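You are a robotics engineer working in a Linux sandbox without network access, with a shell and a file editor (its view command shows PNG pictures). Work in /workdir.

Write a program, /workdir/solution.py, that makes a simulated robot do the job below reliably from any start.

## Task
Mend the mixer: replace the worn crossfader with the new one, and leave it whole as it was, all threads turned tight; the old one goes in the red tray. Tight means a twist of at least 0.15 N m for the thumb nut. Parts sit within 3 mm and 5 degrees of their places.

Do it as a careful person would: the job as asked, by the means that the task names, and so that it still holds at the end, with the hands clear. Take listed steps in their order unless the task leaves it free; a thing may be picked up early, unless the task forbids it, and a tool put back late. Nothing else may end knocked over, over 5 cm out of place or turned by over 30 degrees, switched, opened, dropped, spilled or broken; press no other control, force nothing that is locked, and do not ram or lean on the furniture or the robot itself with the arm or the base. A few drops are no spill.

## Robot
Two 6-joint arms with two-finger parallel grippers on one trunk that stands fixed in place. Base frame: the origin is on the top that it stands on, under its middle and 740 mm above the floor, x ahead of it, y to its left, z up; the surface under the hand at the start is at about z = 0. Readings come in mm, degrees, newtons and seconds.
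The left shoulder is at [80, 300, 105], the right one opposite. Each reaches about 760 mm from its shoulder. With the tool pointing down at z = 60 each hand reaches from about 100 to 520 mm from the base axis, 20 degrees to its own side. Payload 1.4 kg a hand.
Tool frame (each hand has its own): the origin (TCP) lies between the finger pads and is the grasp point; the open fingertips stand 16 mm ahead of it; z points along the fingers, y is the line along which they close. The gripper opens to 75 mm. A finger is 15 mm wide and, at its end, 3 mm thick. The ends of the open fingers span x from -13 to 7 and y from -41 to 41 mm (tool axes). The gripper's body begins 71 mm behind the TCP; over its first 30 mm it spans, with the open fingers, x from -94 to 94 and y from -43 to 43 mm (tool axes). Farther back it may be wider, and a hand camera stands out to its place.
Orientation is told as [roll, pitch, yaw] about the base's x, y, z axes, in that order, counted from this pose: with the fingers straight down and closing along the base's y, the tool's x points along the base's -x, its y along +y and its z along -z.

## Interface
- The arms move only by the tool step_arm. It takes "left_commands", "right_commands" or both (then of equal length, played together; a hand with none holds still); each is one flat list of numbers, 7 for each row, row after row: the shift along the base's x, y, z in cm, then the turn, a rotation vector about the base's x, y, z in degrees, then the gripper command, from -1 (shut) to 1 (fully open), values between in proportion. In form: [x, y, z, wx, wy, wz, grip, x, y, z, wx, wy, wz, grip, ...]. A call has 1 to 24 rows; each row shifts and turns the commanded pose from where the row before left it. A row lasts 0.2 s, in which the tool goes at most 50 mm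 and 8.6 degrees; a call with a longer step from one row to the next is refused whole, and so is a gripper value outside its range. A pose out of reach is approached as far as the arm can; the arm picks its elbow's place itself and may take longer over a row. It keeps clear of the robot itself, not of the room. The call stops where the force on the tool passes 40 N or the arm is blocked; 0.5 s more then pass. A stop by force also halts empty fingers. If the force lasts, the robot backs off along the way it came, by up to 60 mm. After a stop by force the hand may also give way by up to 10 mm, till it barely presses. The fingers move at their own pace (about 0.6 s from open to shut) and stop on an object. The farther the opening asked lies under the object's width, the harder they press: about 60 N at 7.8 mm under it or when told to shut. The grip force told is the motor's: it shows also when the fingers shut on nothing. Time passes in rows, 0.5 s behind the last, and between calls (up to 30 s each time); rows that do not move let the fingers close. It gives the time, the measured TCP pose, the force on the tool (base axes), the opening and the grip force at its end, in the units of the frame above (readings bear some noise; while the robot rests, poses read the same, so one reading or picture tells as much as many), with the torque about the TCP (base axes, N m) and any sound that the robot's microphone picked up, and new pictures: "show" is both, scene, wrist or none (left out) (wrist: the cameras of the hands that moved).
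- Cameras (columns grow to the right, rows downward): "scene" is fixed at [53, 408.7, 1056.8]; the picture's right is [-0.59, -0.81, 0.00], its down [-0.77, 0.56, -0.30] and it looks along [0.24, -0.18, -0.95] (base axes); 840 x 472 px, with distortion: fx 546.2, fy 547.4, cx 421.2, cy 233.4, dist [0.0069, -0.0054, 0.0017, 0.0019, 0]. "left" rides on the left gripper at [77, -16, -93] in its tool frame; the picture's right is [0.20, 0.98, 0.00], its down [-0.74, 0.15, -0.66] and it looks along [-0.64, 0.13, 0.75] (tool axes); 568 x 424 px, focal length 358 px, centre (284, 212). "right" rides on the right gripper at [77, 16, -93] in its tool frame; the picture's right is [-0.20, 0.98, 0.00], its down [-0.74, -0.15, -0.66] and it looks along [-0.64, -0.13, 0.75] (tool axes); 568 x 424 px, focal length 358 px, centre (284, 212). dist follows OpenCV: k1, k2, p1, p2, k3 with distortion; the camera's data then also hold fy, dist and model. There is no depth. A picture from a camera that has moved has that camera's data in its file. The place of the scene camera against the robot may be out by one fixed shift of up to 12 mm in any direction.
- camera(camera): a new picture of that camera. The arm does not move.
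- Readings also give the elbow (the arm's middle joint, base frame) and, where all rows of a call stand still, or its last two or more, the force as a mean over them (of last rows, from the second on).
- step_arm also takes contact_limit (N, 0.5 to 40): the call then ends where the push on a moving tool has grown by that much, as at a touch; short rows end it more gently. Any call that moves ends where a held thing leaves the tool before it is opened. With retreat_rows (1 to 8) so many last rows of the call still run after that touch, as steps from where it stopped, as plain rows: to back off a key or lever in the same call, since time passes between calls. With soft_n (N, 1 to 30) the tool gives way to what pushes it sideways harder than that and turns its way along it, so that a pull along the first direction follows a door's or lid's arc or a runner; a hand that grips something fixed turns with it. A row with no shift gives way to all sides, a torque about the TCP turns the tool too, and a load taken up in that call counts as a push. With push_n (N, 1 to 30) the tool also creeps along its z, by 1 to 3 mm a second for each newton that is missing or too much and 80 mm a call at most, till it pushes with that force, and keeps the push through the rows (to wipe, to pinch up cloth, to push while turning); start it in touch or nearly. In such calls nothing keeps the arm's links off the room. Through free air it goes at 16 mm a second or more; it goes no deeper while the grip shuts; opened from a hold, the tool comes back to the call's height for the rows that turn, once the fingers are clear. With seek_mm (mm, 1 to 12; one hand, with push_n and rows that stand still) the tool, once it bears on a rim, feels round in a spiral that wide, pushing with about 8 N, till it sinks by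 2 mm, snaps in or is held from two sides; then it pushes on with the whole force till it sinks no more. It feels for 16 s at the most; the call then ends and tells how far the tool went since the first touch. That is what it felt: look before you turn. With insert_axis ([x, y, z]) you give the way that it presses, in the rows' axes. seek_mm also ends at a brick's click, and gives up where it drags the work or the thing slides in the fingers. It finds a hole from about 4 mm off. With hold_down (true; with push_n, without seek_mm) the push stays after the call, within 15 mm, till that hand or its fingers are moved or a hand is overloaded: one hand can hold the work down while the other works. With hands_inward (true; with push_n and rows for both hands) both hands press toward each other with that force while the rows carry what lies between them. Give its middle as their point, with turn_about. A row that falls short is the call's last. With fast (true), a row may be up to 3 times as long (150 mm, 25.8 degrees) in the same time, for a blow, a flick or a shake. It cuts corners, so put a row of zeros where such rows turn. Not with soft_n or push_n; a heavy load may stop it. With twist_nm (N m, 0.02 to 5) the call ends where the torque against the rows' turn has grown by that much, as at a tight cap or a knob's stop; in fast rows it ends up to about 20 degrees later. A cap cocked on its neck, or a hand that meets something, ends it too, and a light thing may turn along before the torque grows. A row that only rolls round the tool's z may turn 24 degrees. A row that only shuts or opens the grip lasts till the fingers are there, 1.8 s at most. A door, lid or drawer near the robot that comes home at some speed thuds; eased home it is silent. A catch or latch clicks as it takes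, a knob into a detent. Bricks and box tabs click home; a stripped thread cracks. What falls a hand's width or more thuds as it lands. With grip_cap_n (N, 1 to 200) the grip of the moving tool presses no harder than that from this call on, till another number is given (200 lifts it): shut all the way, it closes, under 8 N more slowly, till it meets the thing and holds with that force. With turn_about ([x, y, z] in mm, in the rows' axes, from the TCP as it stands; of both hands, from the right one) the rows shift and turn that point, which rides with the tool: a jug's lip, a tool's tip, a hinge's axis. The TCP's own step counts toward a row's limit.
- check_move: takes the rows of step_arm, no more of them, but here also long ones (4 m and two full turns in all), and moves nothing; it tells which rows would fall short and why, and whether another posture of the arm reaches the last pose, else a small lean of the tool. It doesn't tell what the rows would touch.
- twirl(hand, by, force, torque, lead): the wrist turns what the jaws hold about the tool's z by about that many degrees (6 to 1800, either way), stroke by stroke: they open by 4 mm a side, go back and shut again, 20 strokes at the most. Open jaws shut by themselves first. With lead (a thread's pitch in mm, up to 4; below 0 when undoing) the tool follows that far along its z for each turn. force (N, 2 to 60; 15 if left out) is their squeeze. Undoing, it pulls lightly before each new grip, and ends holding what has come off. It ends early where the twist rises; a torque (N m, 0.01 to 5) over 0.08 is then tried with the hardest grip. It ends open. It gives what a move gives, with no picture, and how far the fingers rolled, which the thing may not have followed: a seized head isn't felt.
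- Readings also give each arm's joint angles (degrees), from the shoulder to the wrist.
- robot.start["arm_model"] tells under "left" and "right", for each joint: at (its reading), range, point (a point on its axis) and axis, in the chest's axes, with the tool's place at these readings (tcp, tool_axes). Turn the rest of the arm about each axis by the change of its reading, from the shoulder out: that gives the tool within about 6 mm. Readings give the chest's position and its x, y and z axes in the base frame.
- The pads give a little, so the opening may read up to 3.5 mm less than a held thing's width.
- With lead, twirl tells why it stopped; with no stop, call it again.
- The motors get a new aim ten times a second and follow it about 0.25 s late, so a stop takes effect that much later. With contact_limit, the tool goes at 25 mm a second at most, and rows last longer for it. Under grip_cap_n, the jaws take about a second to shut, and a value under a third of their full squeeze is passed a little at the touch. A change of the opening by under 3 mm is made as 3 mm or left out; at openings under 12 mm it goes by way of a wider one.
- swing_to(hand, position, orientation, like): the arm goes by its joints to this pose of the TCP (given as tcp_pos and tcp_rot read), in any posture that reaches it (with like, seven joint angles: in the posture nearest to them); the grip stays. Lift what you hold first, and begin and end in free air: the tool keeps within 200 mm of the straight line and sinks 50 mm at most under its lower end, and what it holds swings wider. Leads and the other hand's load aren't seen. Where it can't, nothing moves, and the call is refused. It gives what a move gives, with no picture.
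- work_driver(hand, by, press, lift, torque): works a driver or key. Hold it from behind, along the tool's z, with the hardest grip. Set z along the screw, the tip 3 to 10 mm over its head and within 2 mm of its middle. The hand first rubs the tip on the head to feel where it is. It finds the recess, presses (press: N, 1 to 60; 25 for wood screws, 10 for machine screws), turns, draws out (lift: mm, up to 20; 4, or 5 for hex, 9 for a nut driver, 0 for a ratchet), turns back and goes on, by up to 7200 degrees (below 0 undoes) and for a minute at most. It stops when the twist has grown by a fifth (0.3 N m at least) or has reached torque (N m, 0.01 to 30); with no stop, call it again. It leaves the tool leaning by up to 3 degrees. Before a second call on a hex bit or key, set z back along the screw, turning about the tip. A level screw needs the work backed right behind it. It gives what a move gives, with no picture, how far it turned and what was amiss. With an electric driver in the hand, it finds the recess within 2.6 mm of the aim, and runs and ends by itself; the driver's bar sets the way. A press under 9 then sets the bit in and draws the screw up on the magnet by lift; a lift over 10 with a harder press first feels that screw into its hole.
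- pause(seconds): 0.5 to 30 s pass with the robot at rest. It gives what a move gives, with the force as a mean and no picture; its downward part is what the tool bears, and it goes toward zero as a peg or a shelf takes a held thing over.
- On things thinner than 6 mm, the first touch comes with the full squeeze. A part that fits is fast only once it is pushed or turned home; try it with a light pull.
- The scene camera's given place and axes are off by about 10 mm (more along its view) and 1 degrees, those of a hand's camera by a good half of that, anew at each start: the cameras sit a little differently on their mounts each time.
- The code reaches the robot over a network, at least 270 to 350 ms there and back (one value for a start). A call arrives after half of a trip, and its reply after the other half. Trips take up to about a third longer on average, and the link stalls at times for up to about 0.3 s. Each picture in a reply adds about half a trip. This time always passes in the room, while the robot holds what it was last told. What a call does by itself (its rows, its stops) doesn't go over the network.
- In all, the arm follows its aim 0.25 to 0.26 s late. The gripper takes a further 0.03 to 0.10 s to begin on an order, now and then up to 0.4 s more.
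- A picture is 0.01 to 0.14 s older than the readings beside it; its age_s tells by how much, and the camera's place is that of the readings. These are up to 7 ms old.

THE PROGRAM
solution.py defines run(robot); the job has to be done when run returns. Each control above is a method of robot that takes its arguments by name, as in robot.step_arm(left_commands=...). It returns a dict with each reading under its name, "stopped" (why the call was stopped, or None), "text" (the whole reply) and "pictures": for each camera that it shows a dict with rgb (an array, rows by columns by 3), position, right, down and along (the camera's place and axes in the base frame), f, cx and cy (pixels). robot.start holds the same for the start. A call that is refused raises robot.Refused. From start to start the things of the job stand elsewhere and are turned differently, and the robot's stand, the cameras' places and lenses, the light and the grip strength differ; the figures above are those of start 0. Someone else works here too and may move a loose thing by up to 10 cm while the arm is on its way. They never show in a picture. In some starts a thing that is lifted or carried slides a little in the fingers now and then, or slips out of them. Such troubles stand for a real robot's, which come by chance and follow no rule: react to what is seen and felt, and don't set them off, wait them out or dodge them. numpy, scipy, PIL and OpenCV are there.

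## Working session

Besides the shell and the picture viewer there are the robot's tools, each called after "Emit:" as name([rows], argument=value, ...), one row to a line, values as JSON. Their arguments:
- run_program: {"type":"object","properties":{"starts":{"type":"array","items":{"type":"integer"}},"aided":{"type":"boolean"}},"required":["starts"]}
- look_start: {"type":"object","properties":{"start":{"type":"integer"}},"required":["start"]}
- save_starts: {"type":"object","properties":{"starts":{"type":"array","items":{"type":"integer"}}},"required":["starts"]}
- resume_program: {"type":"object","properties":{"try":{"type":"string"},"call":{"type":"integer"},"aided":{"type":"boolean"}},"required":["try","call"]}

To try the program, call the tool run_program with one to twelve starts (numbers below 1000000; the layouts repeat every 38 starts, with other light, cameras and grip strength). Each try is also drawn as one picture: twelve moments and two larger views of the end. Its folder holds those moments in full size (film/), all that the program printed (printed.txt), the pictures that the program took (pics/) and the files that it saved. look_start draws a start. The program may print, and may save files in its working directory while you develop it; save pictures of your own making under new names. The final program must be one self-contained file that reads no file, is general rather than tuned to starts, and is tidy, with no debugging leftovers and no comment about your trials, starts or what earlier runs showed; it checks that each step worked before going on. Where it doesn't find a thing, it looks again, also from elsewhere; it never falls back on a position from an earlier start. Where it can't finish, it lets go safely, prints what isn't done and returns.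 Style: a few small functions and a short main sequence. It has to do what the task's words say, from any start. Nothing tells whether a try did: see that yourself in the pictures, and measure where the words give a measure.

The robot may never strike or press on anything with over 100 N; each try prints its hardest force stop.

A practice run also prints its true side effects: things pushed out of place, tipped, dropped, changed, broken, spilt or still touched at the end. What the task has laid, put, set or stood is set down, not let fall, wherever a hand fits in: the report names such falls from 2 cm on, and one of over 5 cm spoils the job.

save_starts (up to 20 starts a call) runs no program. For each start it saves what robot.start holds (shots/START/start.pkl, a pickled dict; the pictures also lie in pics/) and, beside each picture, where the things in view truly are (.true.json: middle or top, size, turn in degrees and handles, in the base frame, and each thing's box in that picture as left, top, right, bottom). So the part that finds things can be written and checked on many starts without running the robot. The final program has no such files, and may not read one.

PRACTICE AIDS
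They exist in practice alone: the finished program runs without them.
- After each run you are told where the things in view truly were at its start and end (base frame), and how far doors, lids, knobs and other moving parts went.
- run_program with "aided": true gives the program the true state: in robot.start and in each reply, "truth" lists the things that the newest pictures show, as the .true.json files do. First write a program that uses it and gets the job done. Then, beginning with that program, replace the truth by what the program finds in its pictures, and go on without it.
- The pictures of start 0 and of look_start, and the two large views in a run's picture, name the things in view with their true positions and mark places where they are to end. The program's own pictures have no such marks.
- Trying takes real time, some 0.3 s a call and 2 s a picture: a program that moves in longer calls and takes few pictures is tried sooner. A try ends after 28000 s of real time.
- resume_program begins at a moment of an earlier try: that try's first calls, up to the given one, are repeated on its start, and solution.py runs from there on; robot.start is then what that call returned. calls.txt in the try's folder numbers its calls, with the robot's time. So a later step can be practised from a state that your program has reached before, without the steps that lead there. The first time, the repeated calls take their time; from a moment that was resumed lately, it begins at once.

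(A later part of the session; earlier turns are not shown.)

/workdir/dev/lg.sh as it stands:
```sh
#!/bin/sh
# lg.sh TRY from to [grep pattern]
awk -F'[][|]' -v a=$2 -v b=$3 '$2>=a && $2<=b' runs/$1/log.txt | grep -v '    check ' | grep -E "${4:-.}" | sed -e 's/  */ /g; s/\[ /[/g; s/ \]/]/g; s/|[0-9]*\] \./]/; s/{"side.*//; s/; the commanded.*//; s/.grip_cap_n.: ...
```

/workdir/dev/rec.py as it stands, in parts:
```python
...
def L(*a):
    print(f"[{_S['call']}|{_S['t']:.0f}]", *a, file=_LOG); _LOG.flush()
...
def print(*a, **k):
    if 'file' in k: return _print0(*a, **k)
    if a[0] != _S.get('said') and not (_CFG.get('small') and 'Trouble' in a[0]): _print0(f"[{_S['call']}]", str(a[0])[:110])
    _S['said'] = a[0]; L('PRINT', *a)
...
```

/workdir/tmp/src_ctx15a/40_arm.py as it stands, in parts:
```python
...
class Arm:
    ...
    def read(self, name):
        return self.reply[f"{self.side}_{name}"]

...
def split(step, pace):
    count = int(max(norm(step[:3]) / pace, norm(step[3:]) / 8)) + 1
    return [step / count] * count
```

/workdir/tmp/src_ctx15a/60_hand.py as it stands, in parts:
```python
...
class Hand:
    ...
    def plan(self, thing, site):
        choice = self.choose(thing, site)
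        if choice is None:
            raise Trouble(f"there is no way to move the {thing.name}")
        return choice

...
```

```bash
cd /workdir && W=170 sh dev/lg.sh 046_start259 850 878 '\. |SINKS|PRINT|plan' | head -50; echo;  W=170 sh dev/lg.sh 046_start253 684 716 '\. |SINKS|PRINT|plan' | head -50
```

```text
[850] l 1 d [0. 0. -5.] [0. 0. 0.] -> [278.7 52. 82.7] [1.5 -10.9 -96.7] gap 23.5 F [0.8 -0.8 4.6] Tz 0.01 
[851] l 1 d [0. 0. -5.] [0. 0. 0.] -> [278.6 51.9 82.5] [1.6 -11. -96.7] gap 23.5 F [1.5 -1.7 7.4] Tz 0.03 
[852] l 1 d [0. 0. -5.] [0.1 0.1 0.] -> [278.4 52.1 82.4] [2.3 -11.6 -96.8] gap 23.5 F [0.4 -0.4 8.4] Tz -0.02 
[853] l 1 d [0. 0. -5.] [0.6 0.6 -0.1] -> [278.2 51.6 81.7] [2.2 -11.6 -96.8] gap 23.5 F [-1.1 0.2 10.9] Tz 0.0 
[854] l 1 d [0. 0. -5.] [0.6 0.4 0.] -> [278.6 51.9 81.2] [2. -11.4 -96.6] gap 23.5 F [-1.6 2.6 13.4] Tz -0.05 
[855] l 1 d [0. 0. -5.] [0.5 0.4 -0.2] -> [278.1 51.5 81.] [1.7 -11.1 -96.7] gap 23.5 F [-4. 3.4 14.9] Tz -0.01 
[856] l 1 d [0. 0. -5.] [0.1 0.1 0.] -> [279. 52. 80.6] [1.6 -11.1 -96.5] gap 23.5 F [-2.3 1.6 18.6] Tz 0.03 
[857] l 1 d [0. 0. -5.] [0.2 0.1 -0.2] -> [278. 51.5 80.1] [1.8 -11.2 -96.6] gap 23.5 F [-1.7 1.4 21.8] Tz -0.04 
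[858] l 1 d [0. 0. -5.] [0.3 0.2 -0.1] -> [278.4 51.9 79.8] [1.7 -11.2 -96.7] gap 23.5 F [-2.6 2.2 24.8] Tz 0.02 
[859] l 5 d [-0.2 0.5 39.6] [-2.8 -2.1 0.8] -> [278.7 52.3 82.9] [2.1 -11.6 -96.6] gap 23.5 F [0.6 -1. 1.8] Tz 0.07 
[860] l 1 d [0. 0. 0.] [0. 0. 0.] -> [278.6 52.1 81.6] [1.9 -11.4 -96.5] gap 31.4 F [0.5 -0.4 1.2] Tz 0.0 
[861] l 1 d [0. 0. 0.] [0. 0. 0.] -> [278.5 52.4 81.1] [2.3 -11.6 -96.6] gap 23.5 F [-0.8 0.1 1.6] Tz 0.01 
[862] l 1 d [0. 0. -5.] [0. 0. 0.] -> [278.6 52.4 80.8] [2.3 -11.6 -96.6] gap 23.5 F [0. -0.9 5.7] Tz 0.0 
[863] l 1 d [0. 0. -5.] [0. 0. 0.] -> [278.5 52.3 80.6] [2.4 -11.7 -96.6] gap 23.5 F [1.4 -1.9 10.1] Tz 0.0 
[864] l 1 d [0. 0. -5.] [0.1 0.1 0.] -> [278.9 52.6 80.3] [2.5 -11.9 -96.6] gap 23.5 F [-0.1 -1. 12.] Tz 0.03 
[865] l 1 d [0. 0. -5.] [0.3 0.1 0.] -> [278.8 52.7 80.] [3. -12.3 -96.6] gap 23.5 F [0.3 -0.8 15.4] Tz -0.03 
[866] l 1 d [0. 0. -5.] [0.6 0.5 -0.1] -> [278.9 52.6 79.7] [2.8 -12.2 -96.7] gap 23.5 F [-2.6 1.4 16.1] Tz -0.05 
[867] l 1 d [0. 0. -5.] [0.5 0.4 0.] -> [277.9 51.9 79.1] [2.5 -12. -96.5] gap 23.5 F [-2. 2.6 18.5] Tz -0.08 
[868] l 1 d [0. 0. -5.] [0.4 0.1 -0.1] -> [278.3 52. 79.] [2.6 -11.9 -96.6] gap 23.5 F [-0.9 1.4 21.5] Tz -0.04 
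[869] l 1 d [0. 0. -5.] [0.2 0.2 -0.1] -> [278.1 51.9 78.8] [2.5 -11.9 -96.6] gap 23.5 F [-2.8 2.7 22.7] Tz -0.05 
[870] l 1 d [0. 0. -5.] [0.3 0.1 0.] -> [277.9 51.7 77.4] [2.4 -11.8 -96.6] gap 23.5 F [-1.9 2.9 26.6] Tz -0.09 
[871] l 1 d [0. 0. -5.] [0.2 0.1 0.] -> [277.6 51.7 75.2] [2.3 -11.2 -96.6] gap 23.5 F [-3.3 2. 26.9] Tz -0.05 
[872] l 1 d [0. 0. -5.] [-0.4 0. 0.] -> [276.5 53. 73.4] [2.1 -11.1 -96.5] gap 23.5 F [-1.9 3.6 30.] Tz -0.08 
[873] l 1 d [0. 0. -5.] [-0.4 -0.1 -0.1] -> [277.1 53.5 73.5] [2.5 -11.5 -96.4] gap 23.5 F [-2.5 1. 33.3] Tz -0.04 
[874] l 1 d [0. 0. -5.] [0. 0.2 -0.2] -> [277. 53.5 73.1] [2.5 -11.7 -96.4] gap 23.5 F [-4.2 4.1 35.8] Tz -0.03 
[875] l 1 d [0. 0. -5.] [0.1 0.1 -0.2] -> [278.1 52.7 81.1] [3.3 -12.2 -96.6] gap 23.5 F [0.3 -0.7 5.6] Tz 0.01 STOP stopped in row 1 (left hand): the force on the tool p
[875|2166] PRINT Trouble: stopped in row 1 (left hand): the force on the tool passed its limit at 41 N (the readings are from after the stop)
[876] l 1 d [0.4 0.5 0.1] [-0.4 -0.4 -0.9] -> [278.1 52.4 81.4] [3.5 -12.4 -97.1] gap 23.5 F [-0.4 -1.8 5.1] Tz 0.02 
[878] l 4 d [0. 0. 30.] [0. 0. 0.] -> [276.6 55. 99.1] [2.7 -11.5 -97.2] gap 23.5 F [-1.1 0. -1.6] Tz 0.01 

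[684] r 4 d [0. 0. -9.] [0. 0. 0.] -> [405. -154.4 81.4] [-2. -10.7 -44.8] gap 23.5 F [1.2 1.3 3.1] Tz -0.01 
[684|2027] SINKS red cap True [-0.9 0.2 1.6] entry-depth 1
[685] r 1 d [0.7 -0.1 1.7] [0.1 -0.3 0.] -> [405.1 -154.7 81.5] [-1.8 -10.8 -44.8] gap 23.5 F [1.7 1.7 2.5] Tz -0.03 
[686] r 1 d [0. 0. 0.] [0. 0. 0.] -> [405.1 -154.8 79.7] [-1.8 -10.8 -44.8] gap 31.5 F [1. 1.3 1.5] Tz 0.0 
[687] r 1 d [0. 0. 0.] [0. 0. 0.] -> [405.3 -154.7 79.7] [-1.8 -10.8 -44.8] gap 23.5 F [0.7 0. 0.5] Tz -0.01 
[688] r 1 d [0. 0. -5.] [0. 0. 0.] -> [405.4 -155.3 79.6] [-1.5 -10.9 -45.] gap 23.5 F [4.3 2.3 3.6] Tz -0.06 
[689] r 1 d [0. 0. -5.] [-0.1 0.2 0.1] -> [405.2 -154.1 79.3] [-1.4 -11. -44.8] gap 23.5 F [0. 0. 5.4] Tz 0.0 
[690] r 1 d [0. 0. -5.] [-0.1 0.4 0.] -> [405.1 -153.6 79.1] [-1.1 -11.1 -44.9] gap 23.5 F [1.7 0.3 7.9] Tz -0.05 
[691] r 1 d [0. 0. -5.] [-0.2 0.5 -0.1] -> [405.6 -154.4 78.8] [-1.1 -11. -45.] gap 23.5 F [-3.2 -1.4 7.2] Tz -0.04 
[692] r 1 d [0. 0. -5.] [-0.3 0.5 0.1] -> [405.5 -154.2 78.7] [-1.1 -11.1 -44.9] gap 23.5 F [-0.4 0. 12.6] Tz -0.03 
[693] r 1 d [0. 0. -5.] [-0.2 0.6 0.] -> [405.4 -154.1 78.4] [-1.4 -10.9 -44.6] gap 23.5 F [-5. -2.4 12.4] Tz -0.08 
[694] r 1 d [0. 0. -5.] [-0.2 0.2 -0.3] -> [405.3 -153.7 78.3] [-1.5 -11. -44.6] gap 23.5 F [-0.8 -0.4 16.] Tz -0.03 
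[695] r 1 d [0. 0. -5.] [-0.1 0.3 -0.2] -> [405.5 -153.8 77.9] [-1.5 -10.9 -44.6] gap 23.5 F [-2. -1.4 18.] Tz -0.05 
[696] r 1 d [0. 0. -5.] [-0.1 0.3 -0.2] -> [405.4 -153.7 77.7] [-1.5 -10.9 -44.7] gap 23.5 F [-0.9 -2.2 20.1] Tz 0.0 
[697] r 6 d [0.4 0.7 41.3] [1.5 -3.6 0.9] -> [405.9 -155.2 80.] [-1.1 -11. -44.9] gap 23.5 F [2.3 2.2 2.7] Tz 0.04 
[698] r 1 d [0. 0. 0.] [0. 0. 0.] -> [405.3 -155. 77.5] [-1.2 -11. -44.8] gap 31.5 F [0.3 0.7 1.3] Tz -0.01 
[699] r 1 d [0. 0. 0.] [0. 0. 0.] -> [405.6 -154.8 77.6] [-1.1 -11. -44.9] gap 23.5 F [-1. 0.2 -0.5] Tz -0.02 
[700] r 1 d [0. 0. -5.] [0. 0. 0.] -> [405.2 -153.8 76.9] [-1. -11. -44.8] gap 23.5 F [2.2 0.3 5.5] Tz 0.02 
[701] r 1 d [0. 0. -5.] [-0.1 0.1 -0.1] -> [405. -153.5 76.6] [-0.8 -11.2 -44.7] gap 23.5 F [-1.3 -0.4 5.6] Tz 0.02 
[702] r 1 d [0. 0. -5.] [0. 0.2 -0.2] -> [405.1 -153.9 76.6] [-0.6 -11.3 -44.8] gap 23.5 F [1.5 -0.6 9.4] Tz 0.01 
[703] r 1 d [0. 0. -5.] [-0.1 0.5 -0.2] -> [405.6 -154.9 76.4] [-0.6 -11.1 -45.] gap 23.5 F [-1.8 -0.6 10.1] Tz -0.03 
[704] r 1 d [0. 0. -5.] [-0.3 0.3 0.] -> [405.1 -153.9 76.3] [-0.6 -11.2 -44.9] gap 23.5 F [-0.2 -1.8 12.7] Tz 0.01 
[705] r 1 d [0. 0. -5.] [-0.1 0.4 -0.1] -> [405.3 -154.4 76.2] [-0.5 -11.2 -44.9] gap 23.5 F [0.7 -1.4 14.1] Tz -0.03 
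[706] r 1 d [0. 0. -5.] [-0.2 0.5 0.] -> [405.1 -154. 75.9] [-0.6 -11.2 -44.9] gap 23.5 F [-3.2 -2.1 16.8] Tz -0.03 
[707] r 1 d [0. 0. -5.] [-0.2 0.3 -0.1] -> [405. -154. 75.7] [-0.7 -11.1 -44.7] gap 23.5 F [-3.1 -2.4 17.1] Tz -0.03 
[708] r 1 d [0. 0. -5.] [-0.2 0.3 -0.2] -> [405. -153.6 75.5] [-0.8 -11.2 -44.8] gap 23.5 F [-3.7 -1.7 20.2] Tz 0.0 
[709] r 1 d [0. 0. -5.] [0. 0.3 -0.2] -> [405. -153.4 75.4] [-0.8 -11.1 -44.8] gap 23.5 F [-2.2 -1.7 23.8] Tz -0.01 
[710] r 1 d [0. 0. -5.] [-0.1 0.2 -0.1] -> [405. -153.7 75.2] [-0.8 -11.1 -44.8] gap 23.5 F [-3.9 -2.4 24.8] Tz -0.03 
[711] r 1 d [0. 0. -5.] [-0.2 0.2 -0.1] -> [404.6 -153.8 74.] [-1. -11. -44.8] gap 23.5 F [-2.7 -2. 27.5] Tz -0.05 
[712] r 1 d [0. 0. -5.] [0. 0.1 -0.1] -> [403.5 -153.8 70.3] [-1.5 -10.8 -44.7] gap 23.5 F [-3.2 -1.6 28.3] Tz 0.0 
[713] r 1 d [0. 0. -5.] [0.1 -0.3 -0.1] -> [403.3 -154.3 69.9] [-1.5 -10.8 -44.8] gap 23.5 F [-2.9 -1.6 29.3] Tz 0.01 
[714] r 1 d [0. 0. -5.] [0.1 -0.4 0.] -> [403.2 -154.4 69.7] [-0.9 -11. -44.9] gap 23.5 F [-3.7 -2.5 31.6] Tz -0.04 
[715] r 1 d [0. 0. -5.] [-0.1 0.1 -0.1] -> [403. -153.9 69.5] [-0.8 -11. -44.9] gap 23.5 F [-5.1 -2.6 34.7] Tz -0.02 
[715|2063] PRINT Trouble: the red cap does not click home.
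[716] r 10 d [-2.4 -0.2 74.8] [1.7 -3.3 1.5] -> [405.3 -154.9 77.2] [0.4 -11.4 -45.2] gap 23.5 F [2.4 1.5 3.2] Tz -0.03 
```

```bash
cd /workdir && cat > tmp/p1.py <<'E'
import re,glob,sys,numpy as np
rows=[]
for f in sorted(glob.glob('/workdir/runs/0[34][0-9]_*/log.txt')):
    name=f.split('/')[-2]; L=open(f).read().split('\n'); plan=None
    for i,l in enumerate(L):
        m=re.search(r'plan (\w+ cap) w([\d.]+) lean(\d+)',l)
        if m: plan=m.groups()
        m=re.search(r'SINKS (\w+ cap) True \[(.*?)\]',l)
        if m:
            fs=[];zs=[];snap=None;regr=0
            for l2 in L[i+1:i+45]:
                if 'STEP' in l2 or 'PRINT' in l2 or 'plan' in l2: break
                mm=re.search(r'-> \[(.*?)\] \[(.*?)\] gap ([\d.]+) F \[(.*?)\]',l2)
                if not mm: continue
                F=list(map(float,mm[4].split())); z=float(mm[1].split()[2])
                if 'snap' in l2: snap=(max(fs[-3:]) if fs else 0,regr); break
                if float(mm[3])>float(plan[1])+4: regr+=1; 
                fs.append(F[2])
            rows.append((name,plan,m[2],snap,max(fs or [0])))
import collections
by=collections.defaultdict(list)
for n,p,off,s,mx in rows:
    by[(p[0][-7:] if 'red' in p[0] else 'black',p[1],p[2])].append(f"{s[0]:.0f}{'' if s[1]<2 else '*'}" if s else f'X{mx:.0f}({n[9:]}:{off})')
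for k in sorted(by): print(k,' '.join(by[k]))
E
python3 tmp/p1.py
```

```text
('black', '13.5', '0') 21* 14 16 22 15 18 15 23 24* 18 14 12 17 11 16 19 20 17
('black', '13.5', '10') 20 14 12 19 17
('black', '13.5', '20') 21* 10
('black', '23.4', '0') 9 24 15 20 9 17 13 20 22 17 22 15 10 8 24* 16 17 9
('black', '23.4', '10') 25* 19* 12 11 20* 24 23* 14 16 24* 24* 15 X36(259: 0.3 -0.7  1.7) 27*
('black', '23.4', '20') 21* X36(105: 0.5 -2.1  2.2)
('red cap', '13.5', '0') 19 25 21 10 11 23 17 22 23 16 23* 25 10 12
('red cap', '13.5', '10') 15 28 17 14 12
('red cap', '13.5', '20') 14 28
('red cap', '23.4', '0') 22*
('red cap', '23.4', '10') 14 24* 20* 25* X35(253:-0.9  0.2  1.6)
```

```bash
cd /workdir && sed -e "s/(\\\\w+ cap)/(new crossfader)/g" tmp/p1.py > tmp/p2.py && python3 tmp/p2.py; cat src/10_geometry.py | sed -n 1,75p
```

```text
('black', '19.1', '0') 20 20 12 10 8 20 14 10 10 18 13 17 14 21 14 25 18* 10 9 14 19* 8 18 18 12
('black', '19.1', '10') 9 24 21 X36(108:-0.3 -0.1  3.6) 22 18 24 12
('black', '19.1', '20') X34(56:0.2 0.2 5. )
"""Replace the crossfader of a scratch mixer with one arm, guided by its hand camera.

Lengths are in mm and angles in degrees. Poses are 4 x 4 matrices in the frame of the arm's
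readings. These are only good locally, so every part is measured again right where it is handled.
"""
from collections import Counter, namedtuple
from copy import copy
from dataclasses import dataclass, replace
from functools import cached_property, partial, reduce
from itertools import product

import cv2
import numpy as np
from scipy.linalg import expm, logm
from scipy.spatial.transform import Rotation

inv = np.linalg.inv
norm = np.linalg.norm


class Trouble(Exception):
    """A step did not work out."""


# ---------------------------------------------------------------- poses

def pose(x=0.0, y=0.0, z=0.0, roll=0.0, pitch=0.0, yaw=0.0):
    matrix = np.eye(4)
    matrix[:3, :3] = Rotation.from_euler("xyz", [roll, pitch, yaw], degrees=True).as_matrix()
    matrix[:3, 3] = x, y, z
    return matrix


def to_pose(twist):
    """The pose for a shift and a rotation vector."""
    matrix = np.eye(4)
    matrix[:3, :3] = cv2.Rodrigues(np.radians(twist[3:]))[0]
    matrix[:3, 3] = twist[:3]
    return matrix


def to_twist(matrix):
    return np.r_[matrix[:3, 3], Rotation.from_matrix(matrix[:3, :3]).as_rotvec(degrees=True)]


def step_between(a, b):
    """Shift and turn, in the base's axes, that lead from one pose to another."""
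    return np.r_[b[:3, 3] - a[:3, 3], to_twist(b @ inv(a))[3:]]


def stepped(a, step):
    b = to_pose(np.r_[0, 0, 0, step[3:]]) @ a
    b[:3, 3] = a[:3, 3] + step[:3]
    return b


def steps_along(path):
    return [step_between(a, b) for a, b in zip(path, path[1:])]


def apply(matrix, points):
    """Points moved by a pose, or by each of a stack of poses."""
    shift = matrix[..., None, :3, 3] if matrix.ndim > 2 else matrix[:3, 3]
    return np.asarray(points, float) @ np.swapaxes(matrix[..., :3, :3], -1, -2) + shift


def heading(matrix):
    return np.degrees(np.arctan2(matrix[1, 0], matrix[0, 0]))


def angle_between(a, b):
    return np.degrees(np.arccos(np.clip(a @ b, -1, 1)))


DOWN = pose(pitch=180)
```

```bash
cd /workdir && cat > tmp/p3.py <<'E'
import re,glob,numpy as np
for f in sorted(glob.glob('/workdir/runs/0[34][0-9]_*/log.txt')):
    name=f.split('/')[-2]; L=open(f).read().split('\n'); last=None
    for i,l in enumerate(L):
        m=re.search(r'locate mixer at \[(.*?)\] up \[(.*?)\] hd (\S+)',l)
        if m:
            p=np.array(m[1].split(),float); t=[x for x in L[i-3:i] if ' track ' in x]
            if last is not None: print(name,l.split(']')[0][1:],'moved',(p-last[0]).round(),int(m[3])-last[1],'|',re.sub(r' miss.*','',t[-1].split('track ')[1]) if t else '')
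            last=(p,int(m[3]))
E
python3 tmp/p3.py | cut -c1-150 | head -70
```

```text
038_start73 541|1603 moved [9. 3. 9.] -1 | right nut False q=0.27 moved [ 5.6  8.   2.1 -0.3  0.9 -0.5]
041_start105 447|1282 moved [  4.   5. -12.] 0 | left nut False q=0.30 moved [-3.2 16.7 11.   3.9 -0.7 -0.6]
041_start108 168|447 moved [-2.  9. -5.] 0 | left nut False q=0.35 moved [-1.7 21.8  7.8  8.4 -1.9  2.7]
042_start32 440|1522 moved [ 0. 11. -8.] 0 | left nut False q=0.26 moved [-0.7 16.  16.7  5.3 -4.4  0.8]
042_start61 426|1196 moved [6. 4. 5.] 0 | red cap False q=0.27 moved [ 5.   6.8  7.6  1.6 -1.   0.9]
042_start64 478|1254 moved [ 2.  4. -1.] -1 | red cap False q=0.23 moved [  4.5 -11.8  -2.6  -1.8   2.5  -1.7]
042_start8 594|2335 moved [ 1. -6. -5.] 0 | right nut False q=0.28 moved [  8.7 -12.7  -7.2  -6.    1.9  -0.3]
046_start222 485|1382 moved [  3.  33. -10.] 2 | left nut False q=0.34 moved [-0.8  4.7 -3.2  0.7  2.5 -1.6]
046_start222 489|1392 moved [  7. -13. -20.] -183 | left nut False q=0.25 moved [-0.5  3.9 -0.9  1.   2.   1. ]
046_start222 493|1402 moved [  9. 165.   1.] 1 | left nut False q=0.20 moved [ -3.9 -20.6  -8.   -2.2   2.8   0.2]
046_start222 508|1450 moved [  -1. -176.    5.] 179 | 
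046_start222 550|1533 moved [-18. -13.  23.] 1 | 
046_start222 554|1542 moved [  7.  42. -16.] 0 | left nut False q=0.33 moved [ 0.3 12.8 -3.6  1.7  2.1 -1.6]
```

```bash
cd /workdir && cat dev/show.py | head -30; python3 dev/show.py 046_start222 1 3 485 489 554; sed -n 150,292p src/30_vision.py
```

```text
"""show.py TRY scale cols calls... : overlays of recorded fits -> tmp/o.png"""
import sys; sys.path.insert(0,'/workdir/dev')
from off import *
def load(f):
    d=pickle.load(open(f,'rb')); rgb=cv2.imdecode(d['rgb'],1)
    d['view']=View(dict(rgb=rgb,f=d['lens'][0],fy=d['lens'][1],cx=d['centre'][0]+.5,cy=d['centre'][1]+.5),d['camera'])
    d['shape']=Shape(*d['shape']); d['others']=[(Shape(*o),p) for o,p in d['others']]; return d
def draw(d,sc,places=None):
    v=d['view']; im=cv2.resize(np.clip(255*(v.rgb/255)**.75,0,255).astype(np.uint8),None,fx=sc,fy=sc,interpolation=cv2.INTER_CUBIC if sc>1 else cv2.INTER_AREA)
    for p,c in places or ((d['guess'],(0,120,255)),(d['place'],(255,255,0))):
        e=Edges(v,d['shape'],p,d['others'],30)
        for u in v.pixels(apply(p,e.points)): cv2.circle(im,tuple(((u+.5)*sc-.5).round().astype(int).tolist()),0 if sc<1.5 else 1,c,-1)
    return im
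if __name__=='__main__':
    t,sc,cols=sys.argv[1],float(sys.argv[2]),int(sys.argv[3]); ims=[]
    for c in sys.argv[4:]:
        tt,c=c.split(':') if ':' in c else (t,c)
        n,_,tag=c.partition('_')
        for f in sorted(glob.glob(f'/workdir/runs/{tt}/fits/{int(n):04d}_{tag}*.pkl')):
            d=load(f); im=draw(d,sc); cv2.putText(im,f"{os.path.basename(f)[:-4]} q{d['q']:.2f}",(4,14),0,.5,(255,0,255),1); ims.append(im)
    ims+=[ims[0]*0]*(-len(ims)%cols)
    cv2.imwrite('/workdir/tmp/o.png',np.vstack([np.hstack(ims[i:i+cols]) for i in range(0,len(ims),cols)])[...,::-1])
    return np.array(kept)


def render(view, things):
    """Flat colours, inverse depth and the index of the thing seen, for (shape, pose) pairs."""
    width, height = view.size
    colours = np.full((height, width, 3), MAT, np.float32)
    nearness = np.zeros((height, width), np.float32)
    owner = np.full((height, width), -1, np.int8)
    us, vs = ((np.arange(n, dtype=np.float32) - c) / f for n, c, f in zip(view.size, view.centre, view.lens))
    for index, (shape, place) in enumerate(things):
        local = inv(view.camera) @ place
        for corners, normal, colour in shape.faces:
            corners, normal = apply(local, corners), local[:3, :3] @ normal
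            distance = normal @ corners[0]
            if distance > -0.1 or corners[:, 2].max() < 16:
                continue
            outline = view.project(clip_near(corners))
            u0, v0 = np.clip(outline.min(0), 0, view.size).astype(int)
            u1, v1 = np.clip(outline.max(0) + 2, 0, view.size).astype(int)
            if u0 >= u1 or v0 >= v1:
                continue
            mask = np.zeros((v1 - v0, u1 - u0), np.uint8)
            cv2.fillPoly(mask, [((outline - (u0, v0)) * 16).round().astype(np.int32)], 1, shift=4)
            a, b, c = normal / distance
            near = np.minimum(a * us[u0:u1] + b * vs[v0:v1, None] + c, 1 / max(corners[:, 2].min(), 15))
            box = np.s_[v0:v1, u0:u1]
            won = (mask > 0) & (near > nearness[box])
            colours[box][won], nearness[box][won], owner[box][won] = colour, near[won], index
    return colours, nearness, owner


class Edges:
    """Points on those edges of a shape that should show in a view, with the contrast across them."""

    def __init__(self, view, shape, place, others, faint):
        local, shape = inv(view.camera) @ place, shape.shaded(place)
        self.ends, thin = shape.outline(inv(local)[:3, 3])
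        spans = norm(np.diff(view.project(apply(local, self.ends)), axis=1)[:, 0], axis=1)
        counts = np.clip((spans / 5).round(), 1, 70).astype(int)
        which = np.repeat(np.arange(len(counts)), counts)
        share = np.concatenate([(np.arange(n) + 0.5) / n for n in counts])[:, None]
        self.ends, self.thin, self.share = self.ends[which], thin[which], share
        self.points = self.ends[:, 0] * (1 - share) + self.ends[:, 1] * share
        self.contrast = np.zeros_like(self.points)
        seen, pixels, normals = self.projected(view, local)
        colours, nearness, owner = render(view, [(shape, place), *others])
        sides = pixels[:, None] + normals[:, None] * np.array([-2.2, 0, 2.2])[:, None]
        u, v = np.clip(sides.round(), 0, view.size - 1).astype(int).T
        depth = 1 / np.maximum(nearness[v, u], 1e-5)
        before, on, after = view.tone(colours[v, u])
        self.contrast = np.where(self.thin[:, None], on, after - before)
        covered = (owner[v, u] > 0) & (depth < seen[:, 2] - 2)
        strong = norm(self.contrast, axis=1) > np.where(self.thin, 150, faint)
        keep = (seen[:, 2] > 20) & view.inside(pixels, 3) & (depth[1] > seen[:, 2] * 0.98 - 1)
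        keep &= ~covered.any(0) & (owner[v, u] == 0).any(0) & strong
        for name in ("ends", "thin", "share", "points", "contrast"):
            setattr(self, name, getattr(self, name)[keep])
        self.contrast /= norm(self.contrast, axis=1, keepdims=True)

    def projected(self, view, local):
        """The points in the camera's frame, their pixels and the edges' normals in the picture."""
        seen = apply(local, self.points)
        pixels = view.project(seen)
        along = view.project(seen + 0.01 * (self.ends[:, 1] - self.ends[:, 0]) @ local[:3, :3].T) - pixels
        along /= norm(along, axis=1, keepdims=True) + 1e-12
        return seen, pixels, along[:, ::-1] * (-1, 1)

    def match(self, view, pixels, normals, reach):
        """How far across each edge the picture shows it, and how clearly (0 to 1)."""
        offsets = np.arange(-reach - 2, reach + 2.1, 0.5)
        across = pixels[:, None] + normals[:, None] * offsets[:, None]
        along = normals[:, None, ::-1] * (1.5, -1.5)
        colour = sum(sample(view.smooth, across + k * along) for k in (-1, 0, 1)) / 3
        profile = np.einsum("nkc,nc->nk", colour, self.contrast)
        rise = profile[:, 6:-2] - profile[:, 2:-6]
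        dip = (profile[:, 8:] + profile[:, :-8] - 2 * profile[:, 4:-4]) * 0.7
        response = np.where(self.thin[:, None], dip, rise)
        offsets = offsets[4:-4]
        middle = response[:, 1:-1]
        peaks = (middle >= response[:, :-2]) & (middle > response[:, 2:]) & (middle > 0)
        best = (peaks * np.abs(middle) * np.exp(-0.5 * (offsets[1:-1] / reach) ** 2)).argmax(1)
        rows = np.arange(len(best))
        left, top, right = (response[rows, best + k] for k in (0, 1, 2))
        found = offsets[best + 1] + np.clip(0.25 * (right - left) / (2 * top - left - right + 1e-6), -0.5, 0.5)
        return found, peaks[rows, best] * top ** 2 / (top ** 2 + 12 ** 2)

    def best_shifts(self, view, local, reach, count):
        """The shifts in the picture at which the edges fit best, with their scores."""
        _, pixels, normals = self.projected(view, local)
        chosen = np.arange(0, len(pixels), len(pixels) // 250 + 1)
        steps = np.arange(-reach, reach + 1, 2.0)
        shifts = np.stack(np.meshgrid(steps, steps), -1).reshape(-1, 2)
        spots, across = pixels[chosen, None] + shifts, normals[chosen, None] * 2.5
        soft = blurred(view.rgb, 1.6)
        rise = np.einsum("nkc,nc->nk", sample(soft, spots + across) - sample(soft, spots - across), self.contrast[chosen])
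        score = (rise / (np.abs(rise) + 25) * view.inside(spots)).mean(0).reshape(len(steps), -1)
        peaks = np.flatnonzero(score >= cv2.dilate(score, np.ones((5, 5))))
        return [(score.flat[k], shifts[k]) for k in peaks[np.argsort(-score.flat[peaks])[:count]]]


def refine(view, edges, place, guess, spread, reaches):
    """Least squares on the edges, held toward a guess; gives the pose and the share that fits."""
    for reach in reaches:
        local = inv(view.camera) @ place
        seen, pixels, normals = edges.projected(view, local)
        offsets, clarity = edges.match(view, pixels, normals, reach)
        clarity = clarity * view.inside(pixels, 2)
        pull = normals * view.lens / seen[:, 2:]
        pull = np.c_[pull, -(pull * seen[:, :2]).sum(1) / seen[:, 2]] @ local[:3, :3]
        jacobian = np.c_[pull, np.radians(np.cross(edges.points, pull))]
        drift, step = to_twist(inv(guess) @ place), np.zeros(6)
        prior = 1 / np.square(spread)
        for scale in (reach / 2, reach / 3, reach / 4, reach / 4):
            weight = 0.5 * clarity / (1 + ((offsets - jacobian @ step) / scale) ** 2) ** 2
            weighted = jacobian.T * weight
            step = np.linalg.solve(weighted @ jacobian + np.diag(prior), weighted @ offsets - prior * drift)
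        place = place @ to_pose(step)
    return place, np.mean(clarity * np.exp(-0.5 * ((offsets - jacobian @ step) / (0.5 + 0.57 * view.blur)) ** 2))


def fit(view, shape, guess, spread, others=(), search=0, faint=30):
    """The pose of a shape near a guess, and how well it fits (0 to 1).

    spread tells the guess's doubt along and about the shape's axes; search, in pixels, lets the
    shape be sought that far from where the guess shows it; edges of less contrast than faint are left out.
    Printed lines only count at the end, because one scale mark looks like the next.
    """
    edges = Edges(view, Shape(shape.faces), guess, others, faint)
    if len(edges.points) < 8:
        return guess, 0.0
    local = inv(view.camera) @ guess
    middle = apply(local, edges.points).mean(0)
    shifts = [shift for _, shift in edges.best_shifts(view, local, search, 3)] if search else []
    trials = []
    for shift in [np.zeros(2), *shifts]:
        moved = pose(*(view.camera[:3, :3] @ np.r_[shift * middle[2] / view.lens, 0])) @ guess
        trials.append(refine(view, edges, moved, guess, spread, (8, 8, 6, 6, 4, 4, 3) if search else (5, 4, 3)))
    place = max(trials, key=lambda trial: trial[1])[0]
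    edges = Edges(view, shape, place, others, faint)
    if len(edges.points) < 8:
        return guess, 0.0
    return refine(view, edges, place, guess, spread, (4, 3, 2.5, 2.5))
```

View /workdir/tmp/o.png

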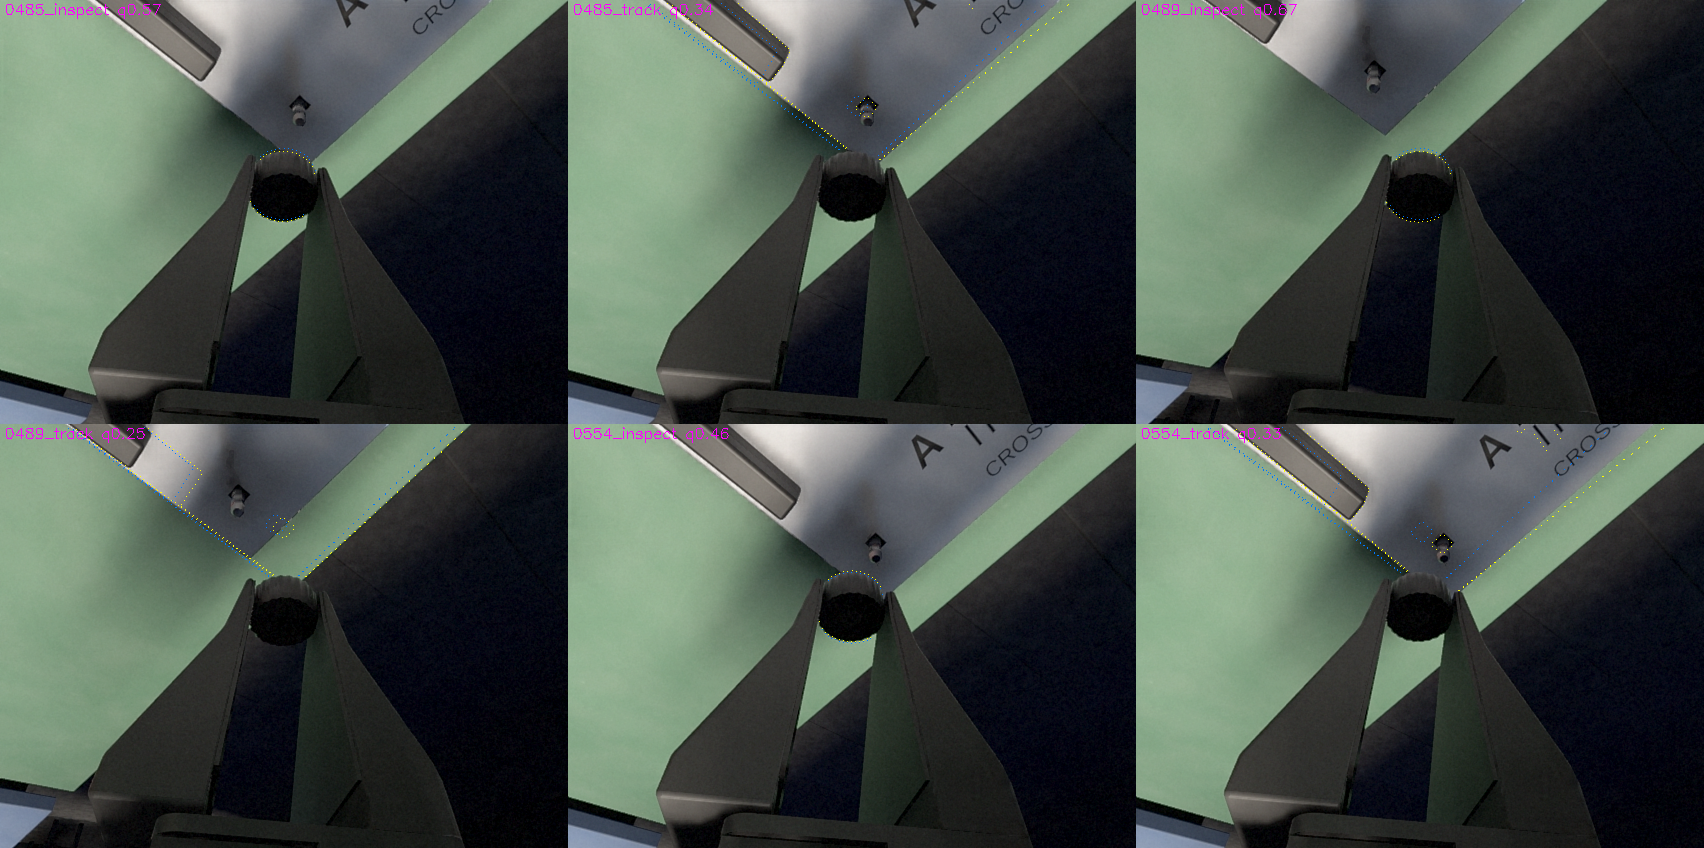

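```bash
cd /workdir && W=190 sh dev/lg.sh 046_start259 620 634 | head -30; grep -h "STOP" runs/04[16]_*/log.txt | grep -v twist | grep -v "twist" | cut -c1-200 | head -20
```

```text
[620] l 2 d [-0.1 0.3 0.1] [0.1 -0.1 0.1] -> [148.9 88.4 130.8] [1. -3.4 -96.4] gap 11.8 F [0.6 -1.6 -2.2] Tz 0.02 PIC 
[620|1390] inspect face plate q=0.90 moved [-0.5 -0.1 0.2 0. 0.3 -0.]
[621] l 12 d [1.6 6.2 -13.4] [1.8 -0.8 -0.] -> [150.1 94.2 117.8] [1.6 -1.6 -96.4] gap 11.8 F [0.5 -1.7 -2.5] Tz 0.01 PIC 
[621|1394] track face plate True q=0.69 moved [1.6 -0.7 0.8 0.1 0. -0.1] miss [94.6 -2.6 -19.8]
[621|1394] inspect face plate q=0.91 moved [-0.5 -0. 0.3 0. 0.3 -0.1]
[622] l 12 d [2.4 -0.7 -14.6] [0.1 -0.1 -0.1] -> [152.8 95. 102.8] [1.7 -1.3 -96.5] gap 11.8 F [0. -0.3 -4.] Tz 0.0 PIC 
[622|1397] track face plate True q=0.64 moved [0.6 -0.4 -0.1 0.1 0. -0.1] miss [94.6 -2.5 -19.6]
[622|1397] inspect face plate q=0.90 moved [-0.3 -0.2 0.1 -0.1 0.4 -0.1]
[623] l 11 d [-0. -1.4 0.5] [-0.1 0.1 -0.1] -> [152.2 93. 103.4] [1.6 -1.5 -96.7] gap 11.8 F [0.4 1.4 -3.] Tz -0.02 PIC 
[623|1401] track face plate True q=0.64 moved [-0.2 -0.3 -0. 0. 0. -0.1] miss [94.8 -3.2 -20.1]
[623|1401] inspect face plate q=0.90 moved [-0.4 0. 0.2 -0.1 0.4 -0.1]
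[624] l 5 d [0. 0. -8.] [0. 0. 0.] -> [152.7 92.6 98.7] [1.7 -1.7 -96.6] gap 11.8 F [0.2 -1.5 -0.2] Tz -0.01 
[625] l 20 d [0. 0. 0.] [0. 0. 0.] -> [152. 94.1 94.9] [1.3 -1.2 -96.6] gap 11.8 F [0.5 -0.2 -1.8] Tz 0.03 
[626] l 10 d [0. 0. -29.] [0. 0. 0.] -> [152. 93.4 80.1] [1.6 -1.6 -96.6] gap 11.8 F [0.4 -4.3 9.3] Tz 0.0 
[626|1410] SINKS face plate True [1.2 -0.7 -0.2] entry-depth 0
[627] l 1 d [-0.2 0.4 3.7] [-0.1 0. 0.1] -> [151.6 93.4 80.5] [1.7 -1.8 -96.7] gap 11.8 F [-0.4 -2.3 2.2] Tz 0.0 
[628] l 1 d [0. 0. 0.] [0. 0. 0.] -> [152.3 93.2 80.1] [2. -2.1 -96.7] gap 22.7 F [0.8 -1.6 1.5] Tz -0.02 STOP stopped in row 1 (left hand): the force on the tool passed its limit at 40 N (t
[629] l 6 d [0. 0. 50.] [0. 0. 0.] -> [153. 92.8 126.7] [1.9 -1.5 -96.7] gap 29.8 F [0.3 0. -0.7] Tz -0.01 PIC 
[629|1415] track face plate True q=0.84 moved [0.2 -0.9 -0.3 0.4 0.1 0.1] miss [93.5 -3.5 -66.4]
[629|1415] STEP 10 screw_on left nut 
[633|1415] plan left nut w23.4 lean0 to [337.6 126.5 64.1] roll -64->-22
[902|2577]    . l 1 d [ 0.  0. -5.] [0.2 0.1 0. ] -> [312.2  70.4  87.3] [  1.9 -27.2 -51.1] gap 23.5 F [0.3 0.3 4.6] Tz -0.03    STOP stopped in row 1 (left hand): the force on the tool passed its li
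[385|1120]    . l 1 d [ 0.  0. -5.] [ 0.  -0.1  0. ] -> [258.3 273.8  63.6] [  0.  -12.1  -5.3] gap 19.0 F [-1.4 -0.1  2.6] Tz 0.0    STOP stopped in row 1 (left hand): the force on the tool passed it
[467|1282]    . l 24 d [212.6  50.1   8.3] [ 0.3 -0.2 96.8] -> [ 96.5 184.5 162.3] [-23.    2.2 -43.1] gap 15.2 F [-1.1  1.6 -2.1] Tz -0.65    STOP stopped in row 21 (left hand): the force on the tool
[375|1085]    . l 1 d [0. 0. 0.] [0. 0. 0.] -> [358.6 325.1  76.3] [ -0.8   0.3 -40.1] gap 24.5 F [1.4 0.7 1.1] Tz 0.03    STOP stopped in row 1 (left hand): the force on the tool passed its limit at 
[271|857]    . l 12 d [ -0.1   1.4 -34. ] [ 0.2 -0.3  0. ] -> [100.8  82.2  42.3] [  0.7   0.3 -74.5] gap 0.0 F [ 0.3 -2.2  0.2] Tz -0.01    STOP stopped in row 4 (left hand): the held thing left the 
[378|1093]    . l 1 d [0. 0. 0.] [0. 0. 0.] -> [261.4 119.8  77.4] [ -0.1  -3.4 -40.9] gap 26.4 F [ 1.5 -1.1  1.1] Tz -0.01    STOP stopped in row 1 (left hand): the force on the tool passed its limit
[270|357]    . l 5 d [ 0.  0. 40.] [0. 0. 0.] -> [-119.2  172.9   58.9] [  -3.2   30.3 -151.2] gap 0.0 F [ 1.9  1.6 -1.1] Tz -0.01    STOP stopped in row 5 (left hand): the held thing left the tool; t
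[628|1413]    . l 1 d [0. 0. 0.] [0. 0. 0.] -> [152.3  93.2  80.1] [  2.   -2.1 -96.7] gap 22.7 F [ 0.8 -1.6  1.5] Tz -0.02    STOP stopped in row 1 (left hand): the force on the tool passed its limit
[875|2166]    . l 1 d [ 0.  0. -5.] [ 0.1  0.1 -0.2] -> [278.1  52.7  81.1] [  3.3 -12.2 -96.6] gap 23.5 F [ 0.3 -0.7  5.6] Tz 0.01    STOP stopped in row 1 (left hand): the force on the tool passed i
```

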